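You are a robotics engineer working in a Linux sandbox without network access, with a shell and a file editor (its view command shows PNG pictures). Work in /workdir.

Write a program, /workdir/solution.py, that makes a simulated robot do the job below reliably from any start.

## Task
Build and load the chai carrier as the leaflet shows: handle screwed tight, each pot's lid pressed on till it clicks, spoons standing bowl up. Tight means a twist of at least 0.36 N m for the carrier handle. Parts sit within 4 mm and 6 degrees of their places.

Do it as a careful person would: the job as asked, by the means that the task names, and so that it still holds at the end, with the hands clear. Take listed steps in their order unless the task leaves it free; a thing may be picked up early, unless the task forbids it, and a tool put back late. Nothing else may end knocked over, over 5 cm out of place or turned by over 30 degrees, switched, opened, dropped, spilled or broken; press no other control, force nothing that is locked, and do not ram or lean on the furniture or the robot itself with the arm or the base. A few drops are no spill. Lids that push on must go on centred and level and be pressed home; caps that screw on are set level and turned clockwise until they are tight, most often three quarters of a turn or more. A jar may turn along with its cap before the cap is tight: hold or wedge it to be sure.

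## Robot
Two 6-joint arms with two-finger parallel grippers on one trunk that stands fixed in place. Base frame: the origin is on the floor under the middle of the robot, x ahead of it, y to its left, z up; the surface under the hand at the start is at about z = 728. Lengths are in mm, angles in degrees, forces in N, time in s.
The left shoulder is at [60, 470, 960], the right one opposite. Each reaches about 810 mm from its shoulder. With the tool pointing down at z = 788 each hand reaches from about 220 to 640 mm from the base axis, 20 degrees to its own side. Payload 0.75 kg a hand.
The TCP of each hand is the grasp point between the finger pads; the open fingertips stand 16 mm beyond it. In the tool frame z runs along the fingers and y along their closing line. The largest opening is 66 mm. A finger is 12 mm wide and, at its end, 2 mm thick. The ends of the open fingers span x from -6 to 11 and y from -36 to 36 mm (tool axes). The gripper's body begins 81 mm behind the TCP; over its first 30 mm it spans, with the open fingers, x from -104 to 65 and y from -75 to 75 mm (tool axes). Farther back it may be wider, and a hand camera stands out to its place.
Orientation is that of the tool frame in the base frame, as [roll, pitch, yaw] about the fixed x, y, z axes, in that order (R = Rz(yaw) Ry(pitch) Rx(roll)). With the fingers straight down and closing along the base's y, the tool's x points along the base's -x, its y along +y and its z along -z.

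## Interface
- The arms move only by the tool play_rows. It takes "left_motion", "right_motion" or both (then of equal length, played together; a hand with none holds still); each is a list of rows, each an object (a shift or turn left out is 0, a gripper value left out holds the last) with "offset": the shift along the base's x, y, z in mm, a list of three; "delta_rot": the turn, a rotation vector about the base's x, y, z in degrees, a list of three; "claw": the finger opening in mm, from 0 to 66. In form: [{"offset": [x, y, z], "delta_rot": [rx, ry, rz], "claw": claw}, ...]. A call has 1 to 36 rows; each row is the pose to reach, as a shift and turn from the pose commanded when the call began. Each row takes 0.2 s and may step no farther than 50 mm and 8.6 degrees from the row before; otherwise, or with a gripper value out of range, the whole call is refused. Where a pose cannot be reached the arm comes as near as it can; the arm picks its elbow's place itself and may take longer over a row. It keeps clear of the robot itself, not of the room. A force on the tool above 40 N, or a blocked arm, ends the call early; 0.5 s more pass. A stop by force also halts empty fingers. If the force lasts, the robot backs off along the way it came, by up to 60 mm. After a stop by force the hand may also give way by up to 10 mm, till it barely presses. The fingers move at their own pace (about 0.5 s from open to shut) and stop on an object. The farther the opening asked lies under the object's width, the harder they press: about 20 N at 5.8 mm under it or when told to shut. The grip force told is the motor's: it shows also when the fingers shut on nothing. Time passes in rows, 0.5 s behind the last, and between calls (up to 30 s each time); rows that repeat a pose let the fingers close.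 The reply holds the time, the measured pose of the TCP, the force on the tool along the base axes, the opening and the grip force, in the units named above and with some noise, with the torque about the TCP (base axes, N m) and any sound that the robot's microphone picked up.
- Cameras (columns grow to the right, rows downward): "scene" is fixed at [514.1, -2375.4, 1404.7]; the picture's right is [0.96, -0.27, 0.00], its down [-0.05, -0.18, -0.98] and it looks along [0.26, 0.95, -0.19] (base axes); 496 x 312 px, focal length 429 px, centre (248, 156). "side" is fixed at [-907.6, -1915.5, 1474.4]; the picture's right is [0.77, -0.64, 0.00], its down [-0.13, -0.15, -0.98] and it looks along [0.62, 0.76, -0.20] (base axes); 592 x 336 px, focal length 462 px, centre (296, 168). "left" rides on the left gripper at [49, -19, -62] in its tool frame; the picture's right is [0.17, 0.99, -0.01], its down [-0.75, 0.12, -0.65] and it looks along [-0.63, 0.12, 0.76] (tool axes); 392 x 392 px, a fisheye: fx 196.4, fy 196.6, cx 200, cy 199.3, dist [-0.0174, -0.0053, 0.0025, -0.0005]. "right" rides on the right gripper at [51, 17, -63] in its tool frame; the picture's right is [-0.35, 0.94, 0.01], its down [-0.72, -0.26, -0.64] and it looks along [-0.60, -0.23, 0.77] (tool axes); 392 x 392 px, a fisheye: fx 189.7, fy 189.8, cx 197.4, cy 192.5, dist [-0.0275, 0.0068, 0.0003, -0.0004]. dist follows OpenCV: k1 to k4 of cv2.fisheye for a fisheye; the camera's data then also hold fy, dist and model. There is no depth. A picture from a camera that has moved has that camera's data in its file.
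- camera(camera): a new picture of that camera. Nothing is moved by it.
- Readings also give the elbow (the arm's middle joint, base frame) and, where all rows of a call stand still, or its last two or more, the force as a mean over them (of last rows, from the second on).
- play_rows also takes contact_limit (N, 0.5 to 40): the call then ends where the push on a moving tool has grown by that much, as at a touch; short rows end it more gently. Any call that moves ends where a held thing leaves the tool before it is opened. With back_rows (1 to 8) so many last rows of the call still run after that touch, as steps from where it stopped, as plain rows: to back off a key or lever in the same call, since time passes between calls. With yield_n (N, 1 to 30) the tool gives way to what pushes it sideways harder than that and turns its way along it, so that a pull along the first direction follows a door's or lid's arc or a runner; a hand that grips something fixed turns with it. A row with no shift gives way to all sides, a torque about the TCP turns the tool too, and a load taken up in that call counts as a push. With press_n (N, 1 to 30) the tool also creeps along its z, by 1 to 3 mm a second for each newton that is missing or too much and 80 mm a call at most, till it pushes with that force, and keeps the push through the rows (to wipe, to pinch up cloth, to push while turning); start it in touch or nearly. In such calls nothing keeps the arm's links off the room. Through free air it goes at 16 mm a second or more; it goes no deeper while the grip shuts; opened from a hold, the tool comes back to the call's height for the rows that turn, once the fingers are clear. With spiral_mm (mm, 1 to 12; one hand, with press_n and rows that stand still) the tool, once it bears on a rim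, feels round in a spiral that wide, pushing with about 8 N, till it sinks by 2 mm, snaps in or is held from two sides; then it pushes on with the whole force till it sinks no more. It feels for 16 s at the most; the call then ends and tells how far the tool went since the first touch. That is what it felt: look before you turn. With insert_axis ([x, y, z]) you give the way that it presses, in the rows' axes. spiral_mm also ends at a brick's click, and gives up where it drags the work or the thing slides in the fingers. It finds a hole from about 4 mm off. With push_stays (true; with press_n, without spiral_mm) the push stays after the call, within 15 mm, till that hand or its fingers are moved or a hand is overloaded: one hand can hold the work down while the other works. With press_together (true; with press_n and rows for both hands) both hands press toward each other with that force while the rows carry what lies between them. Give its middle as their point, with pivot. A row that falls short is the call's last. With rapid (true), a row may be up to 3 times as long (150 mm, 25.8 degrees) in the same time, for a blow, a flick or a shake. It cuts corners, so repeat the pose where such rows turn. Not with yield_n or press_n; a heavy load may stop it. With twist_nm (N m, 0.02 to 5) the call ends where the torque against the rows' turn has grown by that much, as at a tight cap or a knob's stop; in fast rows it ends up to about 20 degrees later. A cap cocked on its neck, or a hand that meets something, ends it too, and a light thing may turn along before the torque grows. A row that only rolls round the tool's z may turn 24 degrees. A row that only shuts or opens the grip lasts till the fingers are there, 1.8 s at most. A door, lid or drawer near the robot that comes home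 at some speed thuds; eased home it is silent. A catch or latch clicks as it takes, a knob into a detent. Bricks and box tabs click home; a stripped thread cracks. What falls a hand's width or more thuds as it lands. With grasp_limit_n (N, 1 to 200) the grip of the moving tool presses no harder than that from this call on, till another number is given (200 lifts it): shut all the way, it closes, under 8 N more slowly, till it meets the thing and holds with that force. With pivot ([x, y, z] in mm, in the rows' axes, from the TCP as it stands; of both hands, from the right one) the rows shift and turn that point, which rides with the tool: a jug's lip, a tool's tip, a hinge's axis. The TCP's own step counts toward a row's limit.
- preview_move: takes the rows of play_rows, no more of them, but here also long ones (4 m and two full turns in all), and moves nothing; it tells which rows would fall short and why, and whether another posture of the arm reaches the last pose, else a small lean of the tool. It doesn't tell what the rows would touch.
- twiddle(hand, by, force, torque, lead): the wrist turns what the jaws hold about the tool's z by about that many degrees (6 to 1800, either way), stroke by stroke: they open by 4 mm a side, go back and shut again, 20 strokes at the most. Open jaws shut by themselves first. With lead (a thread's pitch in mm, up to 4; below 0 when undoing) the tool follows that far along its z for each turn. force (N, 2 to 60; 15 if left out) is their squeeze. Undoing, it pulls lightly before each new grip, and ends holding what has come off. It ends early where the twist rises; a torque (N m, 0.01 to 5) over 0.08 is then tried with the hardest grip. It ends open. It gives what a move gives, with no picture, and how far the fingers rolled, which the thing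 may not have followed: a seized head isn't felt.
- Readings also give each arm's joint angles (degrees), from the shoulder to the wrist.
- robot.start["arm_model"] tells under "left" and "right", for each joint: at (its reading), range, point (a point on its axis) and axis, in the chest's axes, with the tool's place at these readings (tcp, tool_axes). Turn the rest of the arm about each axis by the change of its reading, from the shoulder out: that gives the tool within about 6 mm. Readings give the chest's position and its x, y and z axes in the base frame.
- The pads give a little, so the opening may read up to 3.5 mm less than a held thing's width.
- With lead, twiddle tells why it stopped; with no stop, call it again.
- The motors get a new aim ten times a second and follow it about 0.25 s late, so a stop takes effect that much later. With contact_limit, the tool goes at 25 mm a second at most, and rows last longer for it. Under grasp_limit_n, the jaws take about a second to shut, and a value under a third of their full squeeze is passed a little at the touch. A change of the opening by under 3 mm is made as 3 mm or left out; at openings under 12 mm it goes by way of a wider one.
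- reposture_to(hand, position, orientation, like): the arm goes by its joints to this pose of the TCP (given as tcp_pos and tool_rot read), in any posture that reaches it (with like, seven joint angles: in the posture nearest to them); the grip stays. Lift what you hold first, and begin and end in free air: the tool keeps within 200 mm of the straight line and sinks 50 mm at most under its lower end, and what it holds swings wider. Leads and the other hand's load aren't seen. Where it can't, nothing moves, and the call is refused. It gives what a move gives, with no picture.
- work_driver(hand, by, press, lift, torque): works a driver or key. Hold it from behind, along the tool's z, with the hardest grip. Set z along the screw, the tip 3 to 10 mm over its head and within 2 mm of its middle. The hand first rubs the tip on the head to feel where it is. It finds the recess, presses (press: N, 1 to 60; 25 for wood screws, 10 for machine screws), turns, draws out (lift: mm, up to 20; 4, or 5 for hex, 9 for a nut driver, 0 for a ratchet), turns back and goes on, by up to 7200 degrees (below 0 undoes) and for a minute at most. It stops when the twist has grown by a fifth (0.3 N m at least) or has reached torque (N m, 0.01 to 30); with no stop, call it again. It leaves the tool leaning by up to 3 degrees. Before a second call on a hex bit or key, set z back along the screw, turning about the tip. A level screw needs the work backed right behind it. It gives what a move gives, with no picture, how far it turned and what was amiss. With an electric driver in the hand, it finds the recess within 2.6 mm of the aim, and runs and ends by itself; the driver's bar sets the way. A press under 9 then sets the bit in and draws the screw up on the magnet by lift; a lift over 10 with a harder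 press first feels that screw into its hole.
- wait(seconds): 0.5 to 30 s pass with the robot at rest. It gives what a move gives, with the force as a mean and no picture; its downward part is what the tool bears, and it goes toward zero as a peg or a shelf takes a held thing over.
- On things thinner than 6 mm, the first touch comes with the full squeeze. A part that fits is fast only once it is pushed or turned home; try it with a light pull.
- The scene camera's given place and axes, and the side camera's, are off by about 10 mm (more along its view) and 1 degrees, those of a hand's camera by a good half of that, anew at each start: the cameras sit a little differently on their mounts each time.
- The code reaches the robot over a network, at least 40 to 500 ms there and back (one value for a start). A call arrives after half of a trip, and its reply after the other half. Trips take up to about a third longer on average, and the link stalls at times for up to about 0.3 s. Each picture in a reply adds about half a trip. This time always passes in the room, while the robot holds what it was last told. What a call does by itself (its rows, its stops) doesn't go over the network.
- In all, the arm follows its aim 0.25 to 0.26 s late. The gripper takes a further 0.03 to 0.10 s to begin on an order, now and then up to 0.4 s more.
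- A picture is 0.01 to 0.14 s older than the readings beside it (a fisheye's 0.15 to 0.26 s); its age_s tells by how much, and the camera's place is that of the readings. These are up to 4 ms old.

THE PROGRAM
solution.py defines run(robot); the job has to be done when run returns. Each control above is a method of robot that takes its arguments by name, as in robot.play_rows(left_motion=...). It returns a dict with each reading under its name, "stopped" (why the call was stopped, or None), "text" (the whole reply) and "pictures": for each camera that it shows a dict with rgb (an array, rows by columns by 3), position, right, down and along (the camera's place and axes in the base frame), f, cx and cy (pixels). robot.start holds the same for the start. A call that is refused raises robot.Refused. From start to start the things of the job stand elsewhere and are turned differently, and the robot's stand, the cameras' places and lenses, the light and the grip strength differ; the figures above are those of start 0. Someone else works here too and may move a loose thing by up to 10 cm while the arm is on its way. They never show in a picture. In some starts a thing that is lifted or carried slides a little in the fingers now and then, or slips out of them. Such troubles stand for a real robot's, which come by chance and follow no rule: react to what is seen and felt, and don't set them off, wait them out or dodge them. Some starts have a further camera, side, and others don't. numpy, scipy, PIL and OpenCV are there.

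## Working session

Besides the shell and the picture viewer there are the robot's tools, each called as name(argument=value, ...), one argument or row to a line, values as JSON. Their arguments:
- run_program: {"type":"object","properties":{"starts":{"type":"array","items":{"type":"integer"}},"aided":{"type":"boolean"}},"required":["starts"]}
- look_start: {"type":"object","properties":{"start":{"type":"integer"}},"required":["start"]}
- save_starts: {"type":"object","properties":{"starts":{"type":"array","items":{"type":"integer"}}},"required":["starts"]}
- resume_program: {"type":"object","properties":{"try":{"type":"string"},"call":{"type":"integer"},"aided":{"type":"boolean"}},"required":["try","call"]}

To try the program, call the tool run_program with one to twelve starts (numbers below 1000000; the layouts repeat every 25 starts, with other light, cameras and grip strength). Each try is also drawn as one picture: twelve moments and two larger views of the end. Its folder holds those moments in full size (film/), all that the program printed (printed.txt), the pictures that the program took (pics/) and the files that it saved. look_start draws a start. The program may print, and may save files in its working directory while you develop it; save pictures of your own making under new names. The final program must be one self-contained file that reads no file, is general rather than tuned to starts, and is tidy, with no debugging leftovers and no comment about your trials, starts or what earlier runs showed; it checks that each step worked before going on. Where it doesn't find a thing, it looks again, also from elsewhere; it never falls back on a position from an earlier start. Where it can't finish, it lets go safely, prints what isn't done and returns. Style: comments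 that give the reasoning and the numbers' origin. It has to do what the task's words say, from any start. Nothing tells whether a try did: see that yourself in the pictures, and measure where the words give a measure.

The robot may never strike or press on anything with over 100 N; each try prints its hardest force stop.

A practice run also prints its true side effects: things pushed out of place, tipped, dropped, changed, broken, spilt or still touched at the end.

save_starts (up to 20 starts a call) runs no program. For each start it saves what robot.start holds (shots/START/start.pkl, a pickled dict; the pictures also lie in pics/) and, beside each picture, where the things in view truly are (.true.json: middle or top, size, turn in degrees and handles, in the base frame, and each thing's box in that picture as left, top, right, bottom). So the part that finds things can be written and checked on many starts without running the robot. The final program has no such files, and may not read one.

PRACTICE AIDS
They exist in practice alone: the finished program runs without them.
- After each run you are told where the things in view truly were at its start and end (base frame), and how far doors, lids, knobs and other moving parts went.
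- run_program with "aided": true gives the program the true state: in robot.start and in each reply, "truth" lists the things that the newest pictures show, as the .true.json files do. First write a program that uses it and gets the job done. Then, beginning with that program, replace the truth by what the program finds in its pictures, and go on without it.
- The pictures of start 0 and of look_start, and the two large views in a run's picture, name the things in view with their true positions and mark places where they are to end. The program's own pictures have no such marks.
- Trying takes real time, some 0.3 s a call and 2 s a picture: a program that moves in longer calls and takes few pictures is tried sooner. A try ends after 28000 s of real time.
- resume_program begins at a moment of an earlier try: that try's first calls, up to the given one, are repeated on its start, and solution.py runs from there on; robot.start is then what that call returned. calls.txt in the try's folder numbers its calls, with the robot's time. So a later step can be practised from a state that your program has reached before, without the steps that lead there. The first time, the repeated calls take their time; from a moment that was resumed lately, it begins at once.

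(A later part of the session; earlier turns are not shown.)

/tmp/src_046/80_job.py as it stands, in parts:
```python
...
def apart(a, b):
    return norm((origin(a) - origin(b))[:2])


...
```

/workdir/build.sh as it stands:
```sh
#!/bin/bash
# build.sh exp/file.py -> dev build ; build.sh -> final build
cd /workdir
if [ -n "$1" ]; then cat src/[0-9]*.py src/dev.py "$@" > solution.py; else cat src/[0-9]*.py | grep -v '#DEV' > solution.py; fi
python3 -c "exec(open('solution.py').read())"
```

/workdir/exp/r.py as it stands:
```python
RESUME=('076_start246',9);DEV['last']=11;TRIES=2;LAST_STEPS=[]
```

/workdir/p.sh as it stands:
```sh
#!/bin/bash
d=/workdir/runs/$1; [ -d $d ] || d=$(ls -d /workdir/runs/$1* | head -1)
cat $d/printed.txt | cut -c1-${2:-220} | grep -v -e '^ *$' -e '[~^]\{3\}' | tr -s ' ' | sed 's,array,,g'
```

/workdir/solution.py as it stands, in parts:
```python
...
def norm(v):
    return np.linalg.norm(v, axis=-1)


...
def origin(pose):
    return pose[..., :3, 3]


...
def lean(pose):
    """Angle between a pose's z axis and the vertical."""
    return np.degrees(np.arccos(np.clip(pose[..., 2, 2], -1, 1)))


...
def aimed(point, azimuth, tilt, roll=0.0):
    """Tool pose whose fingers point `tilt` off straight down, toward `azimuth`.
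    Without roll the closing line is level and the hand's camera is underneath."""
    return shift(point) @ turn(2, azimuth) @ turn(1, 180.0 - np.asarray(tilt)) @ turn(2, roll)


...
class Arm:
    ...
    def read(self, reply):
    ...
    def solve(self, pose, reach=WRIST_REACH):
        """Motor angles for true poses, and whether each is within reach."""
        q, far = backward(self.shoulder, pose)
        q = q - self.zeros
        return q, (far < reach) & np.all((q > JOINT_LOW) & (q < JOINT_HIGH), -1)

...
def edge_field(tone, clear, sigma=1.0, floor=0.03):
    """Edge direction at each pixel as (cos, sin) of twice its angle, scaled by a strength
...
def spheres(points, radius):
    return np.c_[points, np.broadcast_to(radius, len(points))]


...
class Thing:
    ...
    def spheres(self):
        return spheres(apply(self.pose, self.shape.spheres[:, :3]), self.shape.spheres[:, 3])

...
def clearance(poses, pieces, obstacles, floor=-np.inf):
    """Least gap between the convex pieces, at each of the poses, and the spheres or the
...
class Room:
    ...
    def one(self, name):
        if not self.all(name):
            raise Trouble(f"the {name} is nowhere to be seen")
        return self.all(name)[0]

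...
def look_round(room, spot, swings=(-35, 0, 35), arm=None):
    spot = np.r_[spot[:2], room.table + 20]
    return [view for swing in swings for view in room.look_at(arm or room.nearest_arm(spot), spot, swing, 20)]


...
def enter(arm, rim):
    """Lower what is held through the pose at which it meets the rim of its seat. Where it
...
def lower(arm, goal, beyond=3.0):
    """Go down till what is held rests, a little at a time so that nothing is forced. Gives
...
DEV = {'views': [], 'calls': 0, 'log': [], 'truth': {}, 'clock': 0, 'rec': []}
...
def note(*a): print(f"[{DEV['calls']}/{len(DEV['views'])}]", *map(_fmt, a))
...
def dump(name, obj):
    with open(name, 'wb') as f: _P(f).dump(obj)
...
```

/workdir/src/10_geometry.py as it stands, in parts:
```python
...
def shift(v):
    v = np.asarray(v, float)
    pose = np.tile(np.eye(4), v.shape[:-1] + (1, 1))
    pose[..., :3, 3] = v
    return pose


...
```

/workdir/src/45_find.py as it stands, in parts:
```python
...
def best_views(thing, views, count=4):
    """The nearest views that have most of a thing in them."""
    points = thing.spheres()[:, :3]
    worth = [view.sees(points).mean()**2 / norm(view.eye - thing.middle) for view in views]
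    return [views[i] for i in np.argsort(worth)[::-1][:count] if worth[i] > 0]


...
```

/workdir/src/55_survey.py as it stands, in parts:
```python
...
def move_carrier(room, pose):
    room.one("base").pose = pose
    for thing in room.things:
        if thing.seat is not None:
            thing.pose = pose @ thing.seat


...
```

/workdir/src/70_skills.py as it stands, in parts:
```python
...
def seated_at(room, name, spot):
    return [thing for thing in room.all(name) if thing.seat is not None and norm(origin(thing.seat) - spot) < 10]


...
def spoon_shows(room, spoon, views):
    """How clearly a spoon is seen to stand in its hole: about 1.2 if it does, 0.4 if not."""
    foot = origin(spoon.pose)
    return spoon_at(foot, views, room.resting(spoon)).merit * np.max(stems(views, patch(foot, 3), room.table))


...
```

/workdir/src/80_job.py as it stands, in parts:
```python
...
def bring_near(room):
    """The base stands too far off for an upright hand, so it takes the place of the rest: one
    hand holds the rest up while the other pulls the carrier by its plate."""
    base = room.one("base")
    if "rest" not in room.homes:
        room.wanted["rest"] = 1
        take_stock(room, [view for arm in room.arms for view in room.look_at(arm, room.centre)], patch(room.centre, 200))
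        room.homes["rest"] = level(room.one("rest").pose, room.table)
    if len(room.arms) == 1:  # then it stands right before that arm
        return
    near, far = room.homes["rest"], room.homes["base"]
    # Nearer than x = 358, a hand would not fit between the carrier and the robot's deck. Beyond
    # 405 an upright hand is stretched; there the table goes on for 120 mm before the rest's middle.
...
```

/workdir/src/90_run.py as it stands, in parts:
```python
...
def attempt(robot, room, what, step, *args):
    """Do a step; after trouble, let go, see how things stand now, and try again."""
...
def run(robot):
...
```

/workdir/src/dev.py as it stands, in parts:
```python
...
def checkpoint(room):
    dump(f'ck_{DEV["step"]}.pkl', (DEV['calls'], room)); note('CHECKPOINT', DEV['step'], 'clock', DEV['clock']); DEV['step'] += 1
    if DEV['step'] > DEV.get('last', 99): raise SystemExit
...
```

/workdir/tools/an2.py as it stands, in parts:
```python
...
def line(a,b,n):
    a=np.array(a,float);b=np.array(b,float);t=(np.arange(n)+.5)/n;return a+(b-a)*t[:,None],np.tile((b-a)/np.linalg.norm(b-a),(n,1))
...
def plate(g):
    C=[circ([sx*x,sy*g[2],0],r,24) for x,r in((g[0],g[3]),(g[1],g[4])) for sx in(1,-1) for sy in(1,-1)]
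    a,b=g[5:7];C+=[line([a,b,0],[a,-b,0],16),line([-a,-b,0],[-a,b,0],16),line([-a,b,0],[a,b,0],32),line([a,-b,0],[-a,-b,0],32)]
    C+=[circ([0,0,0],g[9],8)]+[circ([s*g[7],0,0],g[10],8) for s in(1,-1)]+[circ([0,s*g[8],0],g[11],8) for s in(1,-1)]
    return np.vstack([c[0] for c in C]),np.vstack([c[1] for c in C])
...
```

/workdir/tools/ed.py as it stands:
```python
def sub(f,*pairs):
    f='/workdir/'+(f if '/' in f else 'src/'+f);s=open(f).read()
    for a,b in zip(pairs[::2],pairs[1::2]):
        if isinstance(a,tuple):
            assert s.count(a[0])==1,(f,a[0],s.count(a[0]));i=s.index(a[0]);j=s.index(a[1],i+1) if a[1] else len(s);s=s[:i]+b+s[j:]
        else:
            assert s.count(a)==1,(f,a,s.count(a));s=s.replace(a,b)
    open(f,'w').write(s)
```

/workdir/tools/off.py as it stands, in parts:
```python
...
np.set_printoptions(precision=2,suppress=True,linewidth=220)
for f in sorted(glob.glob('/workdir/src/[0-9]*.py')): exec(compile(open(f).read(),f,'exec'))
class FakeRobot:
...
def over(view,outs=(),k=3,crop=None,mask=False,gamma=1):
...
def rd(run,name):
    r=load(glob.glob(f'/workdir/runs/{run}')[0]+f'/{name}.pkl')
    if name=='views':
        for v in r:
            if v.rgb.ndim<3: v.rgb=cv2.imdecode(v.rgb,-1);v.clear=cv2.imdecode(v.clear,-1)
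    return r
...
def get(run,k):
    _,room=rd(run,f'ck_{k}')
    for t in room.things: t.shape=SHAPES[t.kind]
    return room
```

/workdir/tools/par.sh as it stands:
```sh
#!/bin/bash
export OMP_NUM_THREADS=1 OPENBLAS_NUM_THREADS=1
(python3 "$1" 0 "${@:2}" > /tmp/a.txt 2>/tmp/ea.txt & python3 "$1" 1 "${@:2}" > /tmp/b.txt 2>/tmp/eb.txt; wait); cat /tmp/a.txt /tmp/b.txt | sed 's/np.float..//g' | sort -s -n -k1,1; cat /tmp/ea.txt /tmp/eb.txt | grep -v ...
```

```bash
cd /workdir/tools; grep -n "spoon_shows" ../src/*.py; grep -n "def look_round" -A12 ../src/55_survey.py; grep -n "def look_again" -A40 ../src/55_survey.py; cat > x.py <<'E'
from off import *
import re
runs=sorted(glob.glob('/workdir/runs/08[03]_*/ck_18.pkl'))
for d in runs[int(sys.argv[1])::2]:
    R=d.split('/')[-2]
    V=rd(R,'views');rec=rd(R,'rec')
    out=[]
    # positives, three views
    room=get(R,18)
    for r in [r for r in rec if r[0]=='bowl'][:1]:
        vs,pose,base,seat=r[3]
        move_carrier(room,base)
        views=[]
        for k,p in vs:
            v=V[k];views.append(v)
        sp=seated_at(room,'spoon',seat)[0]
        out.append('3v %.2f'%spoon_shows(room,sp,views))
        out.append('each '+' '.join('%.2f'%spoon_shows(room,sp,[v]) for v in views))
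        # negative: a spot beside
        for dx in (12,-12):
            s2=copy.copy(sp);s2.pose=base@shift([dx,8,0])@sp.seat
            out.append('neg %.2f'%spoon_shows(room,s2,views))
    print(R,*out,flush=True)
E
timeout 550 ./par.sh x.py
```

```text
../src/70_skills.py:436:def spoon_shows(room, spoon, views):
../src/70_skills.py:454:        note('spoon shows', spoon_shows(room, thing, views))  #DEV
../src/70_skills.py:455:        astray = spoon_shows(room, thing, views) < 0.55 and spoon_shows(room, thing, look_round(room, thing.middle)) < 0.6
125:def look_round(room, spot, swings=(-35, 0, 35), arm=None):
126-    spot = np.r_[spot[:2], room.table + 20]
127-    return [view for swing in swings for view in room.look_at(arm or room.nearest_arm(spot), spot, swing, 20)]
128-
129-
130-def find_mouth(room, pot):
131-    """A toppled pot has the same outline either way round: look at its ends, as far as the arms get."""
132-    views = [view for arm in room.arms for end in pot.pose @ POT_ENDS for view in room.look_at(
133-        arm, pot.middle, np.clip(wrap(bearing(-axis_of(end)) - arm.outward(pot.middle)), -60, 60), 30, 150)]
134-    found = refit(pot, views, room.resting())
135-    if found.merit > 1:
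136-        pot.pose = found.pose
137-    top, bottom = (hollow(end, views) for end in pot.pose @ POT_ENDS)
143:def look_again(room, everywhere):
144-    """After trouble: find anew the thing that was being handled, near its last spot or else
145-    anywhere, standing or lying. Till then the hands keep above all that may have moved."""
146-    def review(things, grid, least):
147-        merits = {}
148-        for thing in things:
149-            near = [view for view in best_views(thing, views) if norm(view.eye - thing.middle) < 450]
150-            found = refit_widely(thing, near, room.resting())
151-            if found.in_view > 0.4 or found.merit > 1 or thing is room.in_work:  # what is out of sight is not missed
152-                thing.pose, merits[thing] = found.pose, found.merit
153-        sure = [thing for thing in room.things if merits.get(thing, least) >= least]
154-        room.things = list(sure)
155-        take_stock(room, views, grid, 2)
156-        for thing, merit in merits.items():  # a faint sight of it counts unless a clearer one turns up
157-            like = room.all(thing.name)
158-            if 1 < merit < least and not any(other.takes_up(thing.middle, 15) for other in like):
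159-                weaker = [other for other in like if other not in [*sure, *merits] and other.merit < merit + 0.1]
160-                if len(like) < room.wanted[thing.name]:
161-                    room.things.append(thing)
162-                elif weaker:
163-                    room.things[room.things.index(weaker[-1])] = thing
164-
165-    thing, views = room.in_work, []
166-    loose = [other for other in room.resting() if other.name in room.wanted and other not in room.carrier()]
167-    room.floor = room.table + 110
168-    try:
169-        find_carrier(room)
170-        if thing in loose:
171-            views += look_round(room, thing.middle)
172-            review(room.all("block") + room.loose("spoon") if thing.kind == "spoon" else [thing],
173-                   patch(thing.middle, 130 + thing.shape.size), 1.4)
174-        if everywhere or any(len(room.all(name)) < count for name, count in room.wanted.items()):
175-            views += survey(room, 25 * (-1)**len(room.failed))
176-            review([other for other in loose if other in room.things], region(room), 1)
177-        for pot in [other for other in room.things if other.kind == "pot" and other.toppled]:
178-            find_mouth(room, pot)
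179-        note('looked again', stock_errors(room))  #DEV
180-    finally:
181-        room.floor = room.table
182-
183-
080_start1012 3v 0.70 each 0.72 0.91 0.30 neg 0.13 neg 0.12
080_start1014 3v 0.91 each 0.97 0.61 1.07 neg 0.10 neg 0.25
080_start1016 3v 0.45 each 0.59 0.72 0.00 neg 0.26 neg 0.25
080_start1018 3v 0.79 each 0.88 0.95 1.17 neg 0.13 neg 0.16
080_start1020 3v 0.66 each 0.15 0.64 0.63 neg 0.15 neg 0.19
080_start1023 3v 0.87 each 0.48 0.81 0.65 neg 0.20 neg 0.18
080_start1013 3v 0.67 each 0.85 0.91 0.00 neg 0.18 neg 0.22
080_start1015 3v 0.84 each 0.66 0.68 0.62 neg 0.12 neg 0.19
080_start1017 3v 0.61 each 0.78 0.84 0.13 neg 0.14 neg 0.21
080_start1019 3v 1.09 each 1.11 0.76 1.42 neg 0.24 neg 0.15
080_start1022 3v 0.76 each 0.51 0.98 0.43 neg 0.12 neg 0.37
083_start2000 3v 0.57 each 0.42 0.97 0.15 neg 0.30 neg 0.31
083_start3052 3v 0.66 each 0.81 0.77 0.00 neg 0.16 neg 0.19
083_start4555 3v 0.62 each 0.04 0.64 0.84 neg 0.22 neg 0.33
083_start5532 3v 0.87 each 0.40 0.79 0.73 neg 0.21 neg 0.13
083_start6509 3v 1.14 each 0.78 1.37 1.24 neg 0.37 neg 0.11
083_start1024 3v 0.91 each 0.83 0.98 0.76 neg 0.25 neg 0.15
083_start2526 3v 1.18 each 1.00 1.18 1.03 neg 0.24 neg 0.39
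083_start4029 3v 0.42 each 0.46 0.58 0.38 neg 0.12 neg 0.29
083_start5006 3v 0.78 each 0.68 1.20 0.00 neg 0.10 neg 0.25
083_start6058 3v 0.53 each 0.06 0.82 0.69 neg 0.13 neg 0.17
083_start7035 3v 0.39 each 0.66 0.41 0.05 neg 0.14 neg 0.23
```

```bash
cd /workdir; sed -i "s/note('CHECKPOINT', DEV\['step'\], 'clock', DEV\['clock'\])/note('CHECKPOINT', DEV['step'], 'clock', DEV['clock'], 'MB', __import__('resource').getrusage(0).ru_maxrss \/\/ 1000)/" src/dev.py; echo "RESUME=('083_start7035',15);DEV['last']=17;TRIES=2;LAST_STEPS=[]" > exp/r.py; ./build.sh exp/r.py; python3 -c "import ast;ast.parse(open('solution.py').read())"; grep -c enter_tip solution.py
```

```text
2
```

resume_program(
  try="083_start7035",
  call=692,
)

```text
start 7035: the program ran to its end; ended at 1621 s after 66 calls; force stops 0; side effects: none; picture: runs/084_start7035/film.png
truly, at the start (base frame, mm): carrier base middle [538.0, 106.0, 763.0], turned -79.0 degrees; spacer sleeve middle [479.0, -291.0, 751.0], turned -127.0 degrees; ring plate middle [350.0, 88.0, 752.0], turned -77.0 degrees; cutting glass middle [305.0, 299.0, 777.0], turned -41.0 degrees; cutting glass middle [585.0, -160.0, 777.0], turned 17.0 degrees; cutting glass middle [224.0, 388.0, 777.0], turned 0.0 degrees; cutting glass middle [393.0, 354.0, 777.0], turned 146.0 degrees; cutting glass middle [548.0, 398.0, 777.0], turned 7.0 degrees; cutting glass middle [614.0, 505.0, 777.0], turned -144.0 degrees; white sugar pot middle [418.0, 458.0, 769.0], turned -132.0 degrees; green fennel pot middle [428.0, -318.0, 769.0], turned -53.0 degrees; stirring spoon middle [398.0, -167.0, 801.0], turned -104.0 degrees; stirring spoon middle [404.0, -208.0, 801.0], turned -5.0 degrees; carrier handle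 middle [450.0, -223.0, 746.0], turned 136.0 degrees; white pot lid middle [684.0, -230.0, 748.0], turned 57.0 degrees; green pot lid middle [570.0, -251.0, 748.0], turned 86.0 degrees
truly, at the end (base frame, mm): carrier base middle [360.0, 94.0, 763.0], turned -79.0 degrees; spacer sleeve middle [361.0, 94.0, 756.0], turned -19.0 degrees; ring plate middle [359.0, 94.0, 775.0], turned 101.0 degrees; cutting glass middle [332.0, 39.0, 782.0], turned -121.0 degrees; cutting glass middle [408.0, 53.0, 782.0], turned 18.0 degrees; cutting glass middle [310.0, 136.0, 782.0], turned -180.0 degrees; cutting glass middle [390.0, 152.0, 782.0], turned -124.0 degrees; cutting glass middle [374.0, 229.0, 782.0], turned -62.0 degrees; cutting glass middle [295.0, 213.0, 782.0], turned 97.0 degrees; white sugar pot middle [422.0, -24.0, 774.0], turned -80.0 degrees; green fennel pot middle [343.0, -39.0, 774.0], turned 49.0 degrees; stirring spoon middle [413.0, 102.0, 799.0], turned 145.0 degrees; stirring spoon middle [303.0, 86.0, 800.0], turned 52.0 degrees; carrier handle middle [360.0, 94.0, 847.0], turned 159.0 degrees; white pot lid middle [422.0, -24.0, 814.0], turned 128.0 degrees; green pot lid middle [343.0, -39.0, 814.0], turned 109.0 degrees
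```

```bash
cd /workdir; ./p.sh 084_start7035 200; ./build.sh; wc solution.py; grep -n -i "DEV\b\|note(\|record(\|resume\|checkpoint\|truth\|pickle\|open(\|start [0-9]\|trial\|earlier run" solution.py; sed -n 1,45p solution.py; python3 -m pyflakes solution.py 2>&1 | head; awk 'length>120' solution.py | wc -l
```

```text
[694/0] PLAN spoon left True 3.37 48.76 49.0 [ 3. 5.1 75.4] [413.5 102.8 748.1]
[697/1] seen spoon 1.39 [ 0. 0.1 0.1 -0.2 0.1 -0.8]
[701/1] at [ 0.9 0.6 1. -0.1 0. -0.1]
[702/1] width 4.6 [ 0.8 0.4 1.1 -0. 0. -0.1]
[704/2] hold spoon 0.95 74 [-0.4 -0.2 -0.5 -0. -0.6 1.4] 4.6
[707/3] hold spoon 0.95 74 [ 0. -0. -0.3 0. -0. 0. ] 4.6
[707/3] carrier 0.71 254 [ 0.3 -0.5 0.9 -0.1 -0.2 0. ]
[709/3] near 3.86 [ 0.9 -0.9 3.9] [-0.3 -0.5 2.6]
[713/3] enter 6.5 [ 2.1 -2.8 0.5] [-15.6 9.6 8.7]
[713/3] down False [ 2.1 -2.8 27.5] None
[716/4] hold spoon 0.91 73 [-0.1 0.1 -0.4 0. -0.3 -1.3] 4.6
[716/4] carrier 0.72 260 [-0.2 0.2 1. -0.1 -0.2 -0. ]
[718/4] near 0.46 [-0.5 0. 3.9] [-1.8 0.1 -6.8]
[719/4] enter 6.5 [ 1.1 -1.2 -0.6] [-11.2 8.7 7.2]
[719/4] down False [ 1.1 -1.2 26.4] None
[722/5] hold spoon 0.94 73 [-0. -0.1 -0. -0. -0. -0.2] 4.6
[722/5] carrier 0.71 260 [ 0.1 -0. 0.9 -0.1 -0.1 -0.1]
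[724/5] near 2.95 [0.7 0.2 3. ] [-2.7 0.2 2.2]
[728/5] enter 6.5 [ 0. -1.7 -6.5] [ 3. -1. 3.8]
[729/5] enter 16.5 [ 0.2 0.2 -18. ] [-4.5 1.9 4.1]
[730/5] down True [ 0.5 -0.1 -2.3] None
[733/6] carrier 0.58 269 [ 0.5 0.6 1. 0.2 -0.1 0.1]
[733/6] INSPECT spoon 1.19 1.4 0.51 [-0.1 -0.4 -1.5] 1.17 None
[733/6] spoon shows 1.01
[733/6] CHECKPOINT 16 clock 1566.5 MB 152
[736/6] PLAN spoon right True 0.76 13.23 12.5 [ 0.3 0. 87.3] [299.9 79.9 748.3]
[738/7] seen spoon 1.47 [-1.1 -0.2 -0.1 -0. -1.3 3.1]
[740/7] at [-0.5 0.4 0.3 -0.1 -0.4 -0.2]
[741/7] width 4.3 [-0.4 0.3 0.6 -0.1 -0.4 -0.2]
[743/8] hold spoon 1.0 63 [-0. 0.3 -0. 0. -0. -0.4] 4.3
[743/8] SKIRT
[747/9] hold spoon 0.95 63 [ 0.1 -0.6 -0. -0.1 -0.1 3.2] 4.3
[747/9] carrier 0.86 206 [-1.1 -0.1 0.2 0.1 0.1 -0.1]
[749/9] near 0.24 [-0.1 -1.3 0.2] [ 8.7 18.1 -2.9]
[753/9] enter 6.5 [-1.4 -1.4 -8.6] [ -6.2 -13.1 2.1]
[754/9] enter 16.5 [ 0.8 -0.6 -16.5] [-0.9 0.4 4.5]
[755/9] down True [0.5 0.6 0.4] None
[758/10] carrier 0.91 194 [0.2 0.1 0.5 0. 0.1 0. ]
[758/10] INSPECT spoon 1.14 1.29 0.55 [-0.3 1.9 0.5] 0.59 None
[758/10] spoon shows 1.17
[758/10] CHECKPOINT 17 clock 1620.1 MB 153
real 136 MB 153 cpu 18
  2778  19152 143320 solution.py
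790:# Calibration. The readings are degrees off the truth, so each arm first measures itself:
"""Builds and loads the chai carrier in the leaflet's order: sleeve, ring plate, handle, six
glasses, two pots, their lids, two spoons.

The arms' readings are off by more than the parts' play, so each arm first calibrates itself on
the ring plate. The parts are then found by fitting their outlines to the hand cameras' pictures.
Every part is looked at before it is taken, in the fingers, over its seat and once it is there;
after any trouble the hands let go, the table is looked over, and the step is tried again.
"""
import contextlib
import copy
import functools

import cv2
import numpy as np
from scipy import ndimage
from scipy.linalg import block_diag
from scipy.optimize import least_squares
from scipy.spatial import ConvexHull
from scipy.spatial.distance import cdist
from scipy.spatial.transform import Rotation

# --------------------------------------------------------------------------------------
# Geometry. Poses are 4x4 matrices, lengths mm, angles degrees; all helpers broadcast.
# --------------------------------------------------------------------------------------
X, Y, Z = np.eye(3)


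def norm(v):
    return np.linalg.norm(v, axis=-1)


def unit(v):
    return v / (norm(v)[..., None] + 1e-12)


def wrap(angle, period=360.0):
    return (angle + period / 2) % period - period / 2


def bearing(v):
    """Direction of a vector seen from above."""
    return np.degrees(np.arctan2(v[..., 1], v[..., 0]))


def heading(angle):
python3.13: No module named pyflakes
22
```

```bash
cd /workdir; python3 - <<'E'
import ast,re,collections
s=open('solution.py').read();t=ast.parse(s)
words=collections.Counter(re.findall(r'\w+',s))
for n in ast.walk(t):
    if isinstance(n,(ast.FunctionDef,ast.ClassDef)) and words[n.name]<2: print('unused def',n.name)
for n in t.body:
    if isinstance(n,ast.Assign):
        for x in ast.walk(n):
            if isinstance(x,ast.Name) and isinstance(x.ctx,ast.Store) and words[x.id]<2: print('unused global',x.id)
for f in ast.walk(t):
    if isinstance(f,ast.FunctionDef):
        st={x.id for x in ast.walk(f) if isinstance(x,ast.Name) and isinstance(x.ctx,ast.Store)}|{a.arg for a in f.args.args}
        ld={x.id for x in ast.walk(f) if isinstance(x,ast.Name) and isinstance(x.ctx,ast.Load)}
        u=st-ld-{'_','self'}
        if u: print(f.name,u)
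import builtins,symtable
g={}
exec(compile(s,'s','exec'),g)
def walk(tb):
    for y in tb.get_symbols():
        if y.is_global() and y.is_referenced() and y.get_name() not in g and not hasattr(builtins,y.get_name()): print('undefined',tb.get_name(),y.get_name())
    for c in tb.get_children(): walk(c)
walk(symtable.symtable(s,'s','exec'))
E
awk 'length>120{print FILENAME":"NR": "length}' src/[0-9]*.py | head -0; awk 'length>120{print NR": "$0}' solution.py; tail -32 solution.py
```

```text
unused def run
bring_near {'base'}
attempt {'robot'}
undefined top y
undefined top x
undefined top z
undefined top v
undefined top c
undefined top at
undefined top a
undefined top b
undefined top ra
undefined top rb
undefined top x0
undefined top x1
undefined top r0
undefined top r1
undefined top height
undefined top far
undefined top angle
undefined top cost
undefined top short
undefined top kind
undefined top width
undefined top opening
undefined top slant
undefined top tilts
undefined top azimuths
undefined top i
undefined top spot
undefined top colour
undefined top which
980:         total, weights = total + np.dstack([edge_field(tone, clear, 0.7, 0.03 / stretch), dark]) * weight, weights + weight
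990:     return sum(cv2.filter2D(field[..., k], -1, np.float32(rows * wave(angle) @ columns.T), borderType=cv2.BORDER_CONSTANT)
1078:         fit = Fit(bowl, found.pose, best_views(found, views), np.ones(6), (2, 2), screens, found.pose @ shift(BOWL_MIDDLE))
1088:         return sorted(pairs, key=lambda pair: -(pair[0] + 0.5) * pair[1].merit * (3 + len(best_views(pair[1], views, 2))))
1270:         return arm.solve(aimed(origin(arm.nominal) + [300, -60 * arm.sign, 110 if arm.held else 50], -12 * arm.sign, 10))[0]
1609:     "handle": Grips(*[(z * Z, [90], np.arange(35, 127, 7), 10, 8, 26, cost) for z, cost in ((62, 1), (74, 0.1), (82, 0), (88, 0.1))],
1622: TIP_GRIPS = Grips(*[(78 * Z, np.arange(0, 10, 2), np.arange(50, 75, 4), short, 54, 66, short) for short in range(10, 26, 2)])
1625:                  for kind, z, short, width, opening in (("glass", 48, 2, 50.5, 66), ("pot", 38, 2, 49.5, 66), ("sleeve", 17, 10, 22, 40))}
1638: SAGGING_GRIPS, _sagged = [Grips(([50, 0, -1.5], [180], tilts, 5, 28, 50, 2), ([0, 40, -1.5], [270], tilts, 5, 48, 66, 0))
1675:     ok = (spare > max(reserve, 0)) & (np.abs(q - q[0]).max((0, -1)) < 35) & (clearance(grips.poses, body, thing.shape.spheres) > reserve)
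1741:             rates = [rate(room, arm, thing, grips, places.reshape(-1, 4, 4), obstacles) + grips.costs / 2 for arm in arms]
1967: ENTRY = {"glass": PLATE_SEAT - TRAY_FLOOR, "pot": PLATE_SEAT - TRAY_FLOOR, "spoon": PLATE_SEAT - SPOON_SEAT - SPOON_SLIDE,
1985:     if apart(arm.pose @ arm.in_hand, over) > 60 and clearance(over[None], arm.held.shape.pieces, room.one("handle").spheres()) < 12:
2049:         down = (not depth or enter(arm, shift(depth * Z) @ goal)) and lower(arm, goal) < (12 if thing.kind == "rest" else 7)
2200:     astray = found.merit > max(1.4, 2 * seated.merit) and (norm(found.middle - thing.middle) > 4 or lean(found.pose) > 6)
2202:         astray = spoon_shows(room, thing, views) < 0.55 and spoon_shows(room, thing, look_round(room, thing.middle)) < 0.6
2324:         [excess(arm, spoons, 740) + excess(arm, origin(ends @ shift([-150 * arm.sign, 58, 0])), 530) for arm in room.arms], 0)
2382:     stages = [axes @ shift(step - 42 * X - np.outer(side, Y)) @ turn(2, end) for step in (0 * Z, 100 * Z, -pull / 2 * X, -pull * X)]
2455:         take_stock(room, [view for arm in room.arms for view in room.look_at(arm, room.centre)], patch(room.centre, 200))
2469:     lift = min((Plan(room, rest, spots, [arm], later) for arm in room.arms), key=lambda plan: plan.cost + pulls[plan.arm.partner])
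2548:     cameras = {view: inv(base.pose) @ view.pose for view in views if locate_carrier(room, [view], apply(spoon.seat, 35 * Z))}
2576:         if sum(now.merit > 1.2 and norm(now.middle - glass.middle) < 7 for now, glass in zip(found, room.all("glass"))) < 2:
            except Exception as trouble:
                print(f"While clearing the {arm.side} hand: {trouble}.")
                room.failed.append(arm.pose)


TRIES = 5


def attempt(robot, room, what, step, *args):
    """Do a step; after trouble, let go, see how things stand now, and try again."""
    for tries in range(TRIES):
        try:
            if tries and room.ground is not None:
                look_again(room, everywhere=tries > 1)
            step(room, *args)
            room.failed, room.reserve = [], RESERVE
            return True
        except Exception as trouble:  # also a refused call, or a fit that breaks down on some picture
            print(f"Trouble with {what}: {trouble}.")
            room.failed += [arm.pose for arm in room.arms if not room.is_parked(arm)]
            clear_hands(room)
    return False


def run(robot):
    room = Room(robot)
    steps = [("the parts found", prepare)] + STEPS
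    while steps and (attempt(robot, room, *steps[0]) or steps[0][1] is clear_way):  # that one can wait
        steps.pop(0)
    steps += [step for step in LAST_STEPS if "rest" in room.homes and not attempt(robot, room, *step)]
    clear_hands(room)
    print("Not done: " + "; ".join(step[0] for step in steps) + "." if steps else "The carrier is built and loaded.")
```

```bash
cd /workdir/tools; cat > e.py <<'E'
from ed import *
import glob,ast,subprocess
sub('80_job.py','''    hand holds the rest up while the other pulls the carrier by its plate."""
    base = room.one("base")
''','''    hand holds the rest up while the other pulls the carrier by its plate."""
''')
s=open('/workdir/src/90_run.py').read().replace('attempt(robot, room,','attempt(room,');open('/workdir/src/90_run.py','w').write(s)
subprocess.run('cd /workdir; ./build.sh',shell=True)
before=ast.dump(ast.parse(open('/workdir/solution.py').read()))
def wrap(line):
    # break inside the shallowest open bracket, before `for`, an operator, or after a comma
    stack=[];c=[];q=False
    for i,ch in enumerate(line):
        if ch=='"': q=not q
        if q: continue
        if ch in '([{': stack.append(i)
        elif ch in ')]}' and stack: stack.pop()
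        elif ch==' ' and stack and 40<i<=118 and stack[-1]+1+len(line)-i-1<=120:
            if line[i+1:].startswith('for '): c.append((len(stack)-.5,-i,i,stack[-1]+1))
            elif line[i-1]==',' and not line[:i].rstrip(',').split()[-2:][0]=='for': c.append((len(stack),-i,i,stack[-1]+1))
    if not c: return None
    _,_,i,ind=min(c)
    return line[:i]+'\n'+' '*ind+line[i+1:]
manual={
'        total, weights = total + np.dstack([edge_field(tone, clear, 0.7, 0.03 / stretch), dark]) * weight, weights + weight':
'        total = total + np.dstack([edge_field(tone, clear, 0.7, 0.03 / stretch), dark]) * weight\n        weights = weights + weight',
}
for f in sorted(glob.glob('/workdir/src/[0-9]*.py')):
    L=open(f).read().split('\n')
    for k,l in enumerate(L):
        if len(l)<=120 or '#DEV' in l: continue
        ind=' '*(len(l)-len(l.lstrip()))
        if l in manual: new=manual[l]
        elif l.lstrip().startswith('for kind, z, short'): new=l.replace(' ("sleeve", 17','\n'+' '*(l.index('(("glass"')+1)+'("sleeve", 17')
        elif l.lstrip().startswith('ok = (spare'): new=l.replace(' & (clearance(grips.poses, body, thing.shape.spheres) > reserve)','\n    ok &= clearance(grips.poses, body, thing.shape.spheres) > reserve')
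        elif l.lstrip().startswith('if apart(arm.pose @ arm.in_hand, over)'): new='    gap = clearance(over[None], arm.held.shape.pieces, room.one("handle").spheres())\n    if apart(arm.pose @ arm.in_hand, over) > 60 and gap < 12:'
        elif l.lstrip().startswith('down = (not depth'): new='        entered = not depth or enter(arm, shift(depth * Z) @ goal)\n        down = entered and lower(arm, goal) < (12 if thing.kind == "rest" else 7)'
        elif l.lstrip().startswith('astray = found.merit'): new='    differs = norm(found.middle - thing.middle) > 4 or lean(found.pose) > 6\n    astray = differs and found.merit > max(1.4, 2 * seated.merit)'
        elif l.lstrip().startswith('astray = spoon_shows'): new='        astray = (spoon_shows(room, thing, views) < 0.55\n                  and spoon_shows(room, thing, look_round(room, thing.middle)) < 0.6)'
        else: new=wrap(l)
        print(new or 'XX '+l);L[k]=new or l
    open(f,'w').write('\n'.join(L))
subprocess.run('cd /workdir; ./build.sh',shell=True)
ast.parse(open('/workdir/solution.py').read())
E
python3 e.py; cd ..; awk 'length>120' solution.py | wc -l; python3 -c "import solution"; rm -rf __pycache__
```

```text
        total = total + np.dstack([edge_field(tone, clear, 0.7, 0.03 / stretch), dark]) * weight
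        weights = weights + weight
    return sum(cv2.filter2D(field[..., k], -1, np.float32(rows * wave(angle) @ columns.T),
                            borderType=cv2.BORDER_CONSTANT)
        fit = Fit(bowl, found.pose, best_views(found, views), np.ones(6), (2, 2), screens,
                  found.pose @ shift(BOWL_MIDDLE))
        return sorted(pairs, key=lambda pair: -(pair[0] + 0.5) * pair[1].merit * (3 + len(best_views(pair[1], views,
                                                                                                     2))))
        return arm.solve(aimed(origin(arm.nominal) + [300, -60 * arm.sign, 110 if arm.held else 50], -12 * arm.sign,
                               10))[0]
    "handle": Grips(*[(z * Z, [90], np.arange(35, 127, 7), 10, 8, 26, cost)
                      for z, cost in ((62, 1), (74, 0.1), (82, 0), (88, 0.1))],
TIP_GRIPS = Grips(*[(78 * Z, np.arange(0, 10, 2), np.arange(50, 75, 4), short, 54, 66, short)
                    for short in range(10, 26, 2)])
                 for kind, z, short, width, opening in (("glass", 48, 2, 50.5, 66), ("pot", 38, 2, 49.5, 66),
                                                        ("sleeve", 17, 10, 22, 40))}
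SAGGING_GRIPS, _sagged = [Grips(([50, 0, -1.5], [180], tilts, 5, 28, 50, 2),
                                ([0, 40, -1.5], [270], tilts, 5, 48, 66, 0))
    ok = (spare > max(reserve, 0)) & (np.abs(q - q[0]).max((0, -1)) < 35)
    ok &= clearance(grips.poses, body, thing.shape.spheres) > reserve
            rates = [rate(room, arm, thing, grips, places.reshape(-1, 4, 4), obstacles) + grips.costs / 2
                     for arm in arms]
ENTRY = {"glass": PLATE_SEAT - TRAY_FLOOR, "pot": PLATE_SEAT - TRAY_FLOOR,
         "spoon": PLATE_SEAT - SPOON_SEAT - SPOON_SLIDE,
    gap = clearance(over[None], arm.held.shape.pieces, room.one("handle").spheres())
    if apart(arm.pose @ arm.in_hand, over) > 60 and gap < 12:
        entered = not depth or enter(arm, shift(depth * Z) @ goal)
        down = entered and lower(arm, goal) < (12 if thing.kind == "rest" else 7)
    differs = norm(found.middle - thing.middle) > 4 or lean(found.pose) > 6
    astray = differs and found.merit > max(1.4, 2 * seated.merit)
        astray = (spoon_shows(room, thing, views) < 0.55
                  and spoon_shows(room, thing, look_round(room, thing.middle)) < 0.6)
        [excess(arm, spoons, 740) + excess(arm, origin(ends @ shift([-150 * arm.sign, 58, 0])), 530)
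         for arm in room.arms], 0)
    stages = [axes @ shift(step - 42 * X - np.outer(side, Y)) @ turn(2, end)
              for step in (0 * Z, 100 * Z, -pull / 2 * X, -pull * X)]
        take_stock(room, [view for arm in room.arms for view in room.look_at(arm, room.centre)],
                   patch(room.centre, 200))
    lift = min((Plan(room, rest, spots, [arm], later) for arm in room.arms),
               key=lambda plan: plan.cost + pulls[plan.arm.partner])
    cameras = {view: inv(base.pose) @ view.pose
               for view in views if locate_carrier(room, [view], apply(spoon.seat, 35 * Z))}
        if sum(now.merit > 1.2 and norm(now.middle - glass.middle) < 7
               for now, glass in zip(found, room.all("glass"))) < 2:
0
```

```bash
cd /workdir/tools; cat > e.py <<'E'
from ed import *
sub('45_find.py','''        return sorted(pairs, key=lambda pair: -(pair[0] + 0.5) * pair[1].merit * (3 + len(best_views(pair[1], views,
                                                                                                     2))))''','''        return sorted(
            pairs, key=lambda pair: -(pair[0] + 0.5) * pair[1].merit * (3 + len(best_views(pair[1], views, 2))))''')
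sub('50_room.py','''        return arm.solve(aimed(origin(arm.nominal) + [300, -60 * arm.sign, 110 if arm.held else 50], -12 * arm.sign,
                               10))[0]''','''        spot = origin(arm.nominal) + [300, -60 * arm.sign, 110 if arm.held else 50]
        return arm.solve(aimed(spot, -12 * arm.sign, 10))[0]''')
E
python3 e.py; cd ..; ./build.sh; python3 -B -c "import solution"; grep -c "DEV\|note(" solution.py; cp solution.py final_085.py
```

```text
0
```

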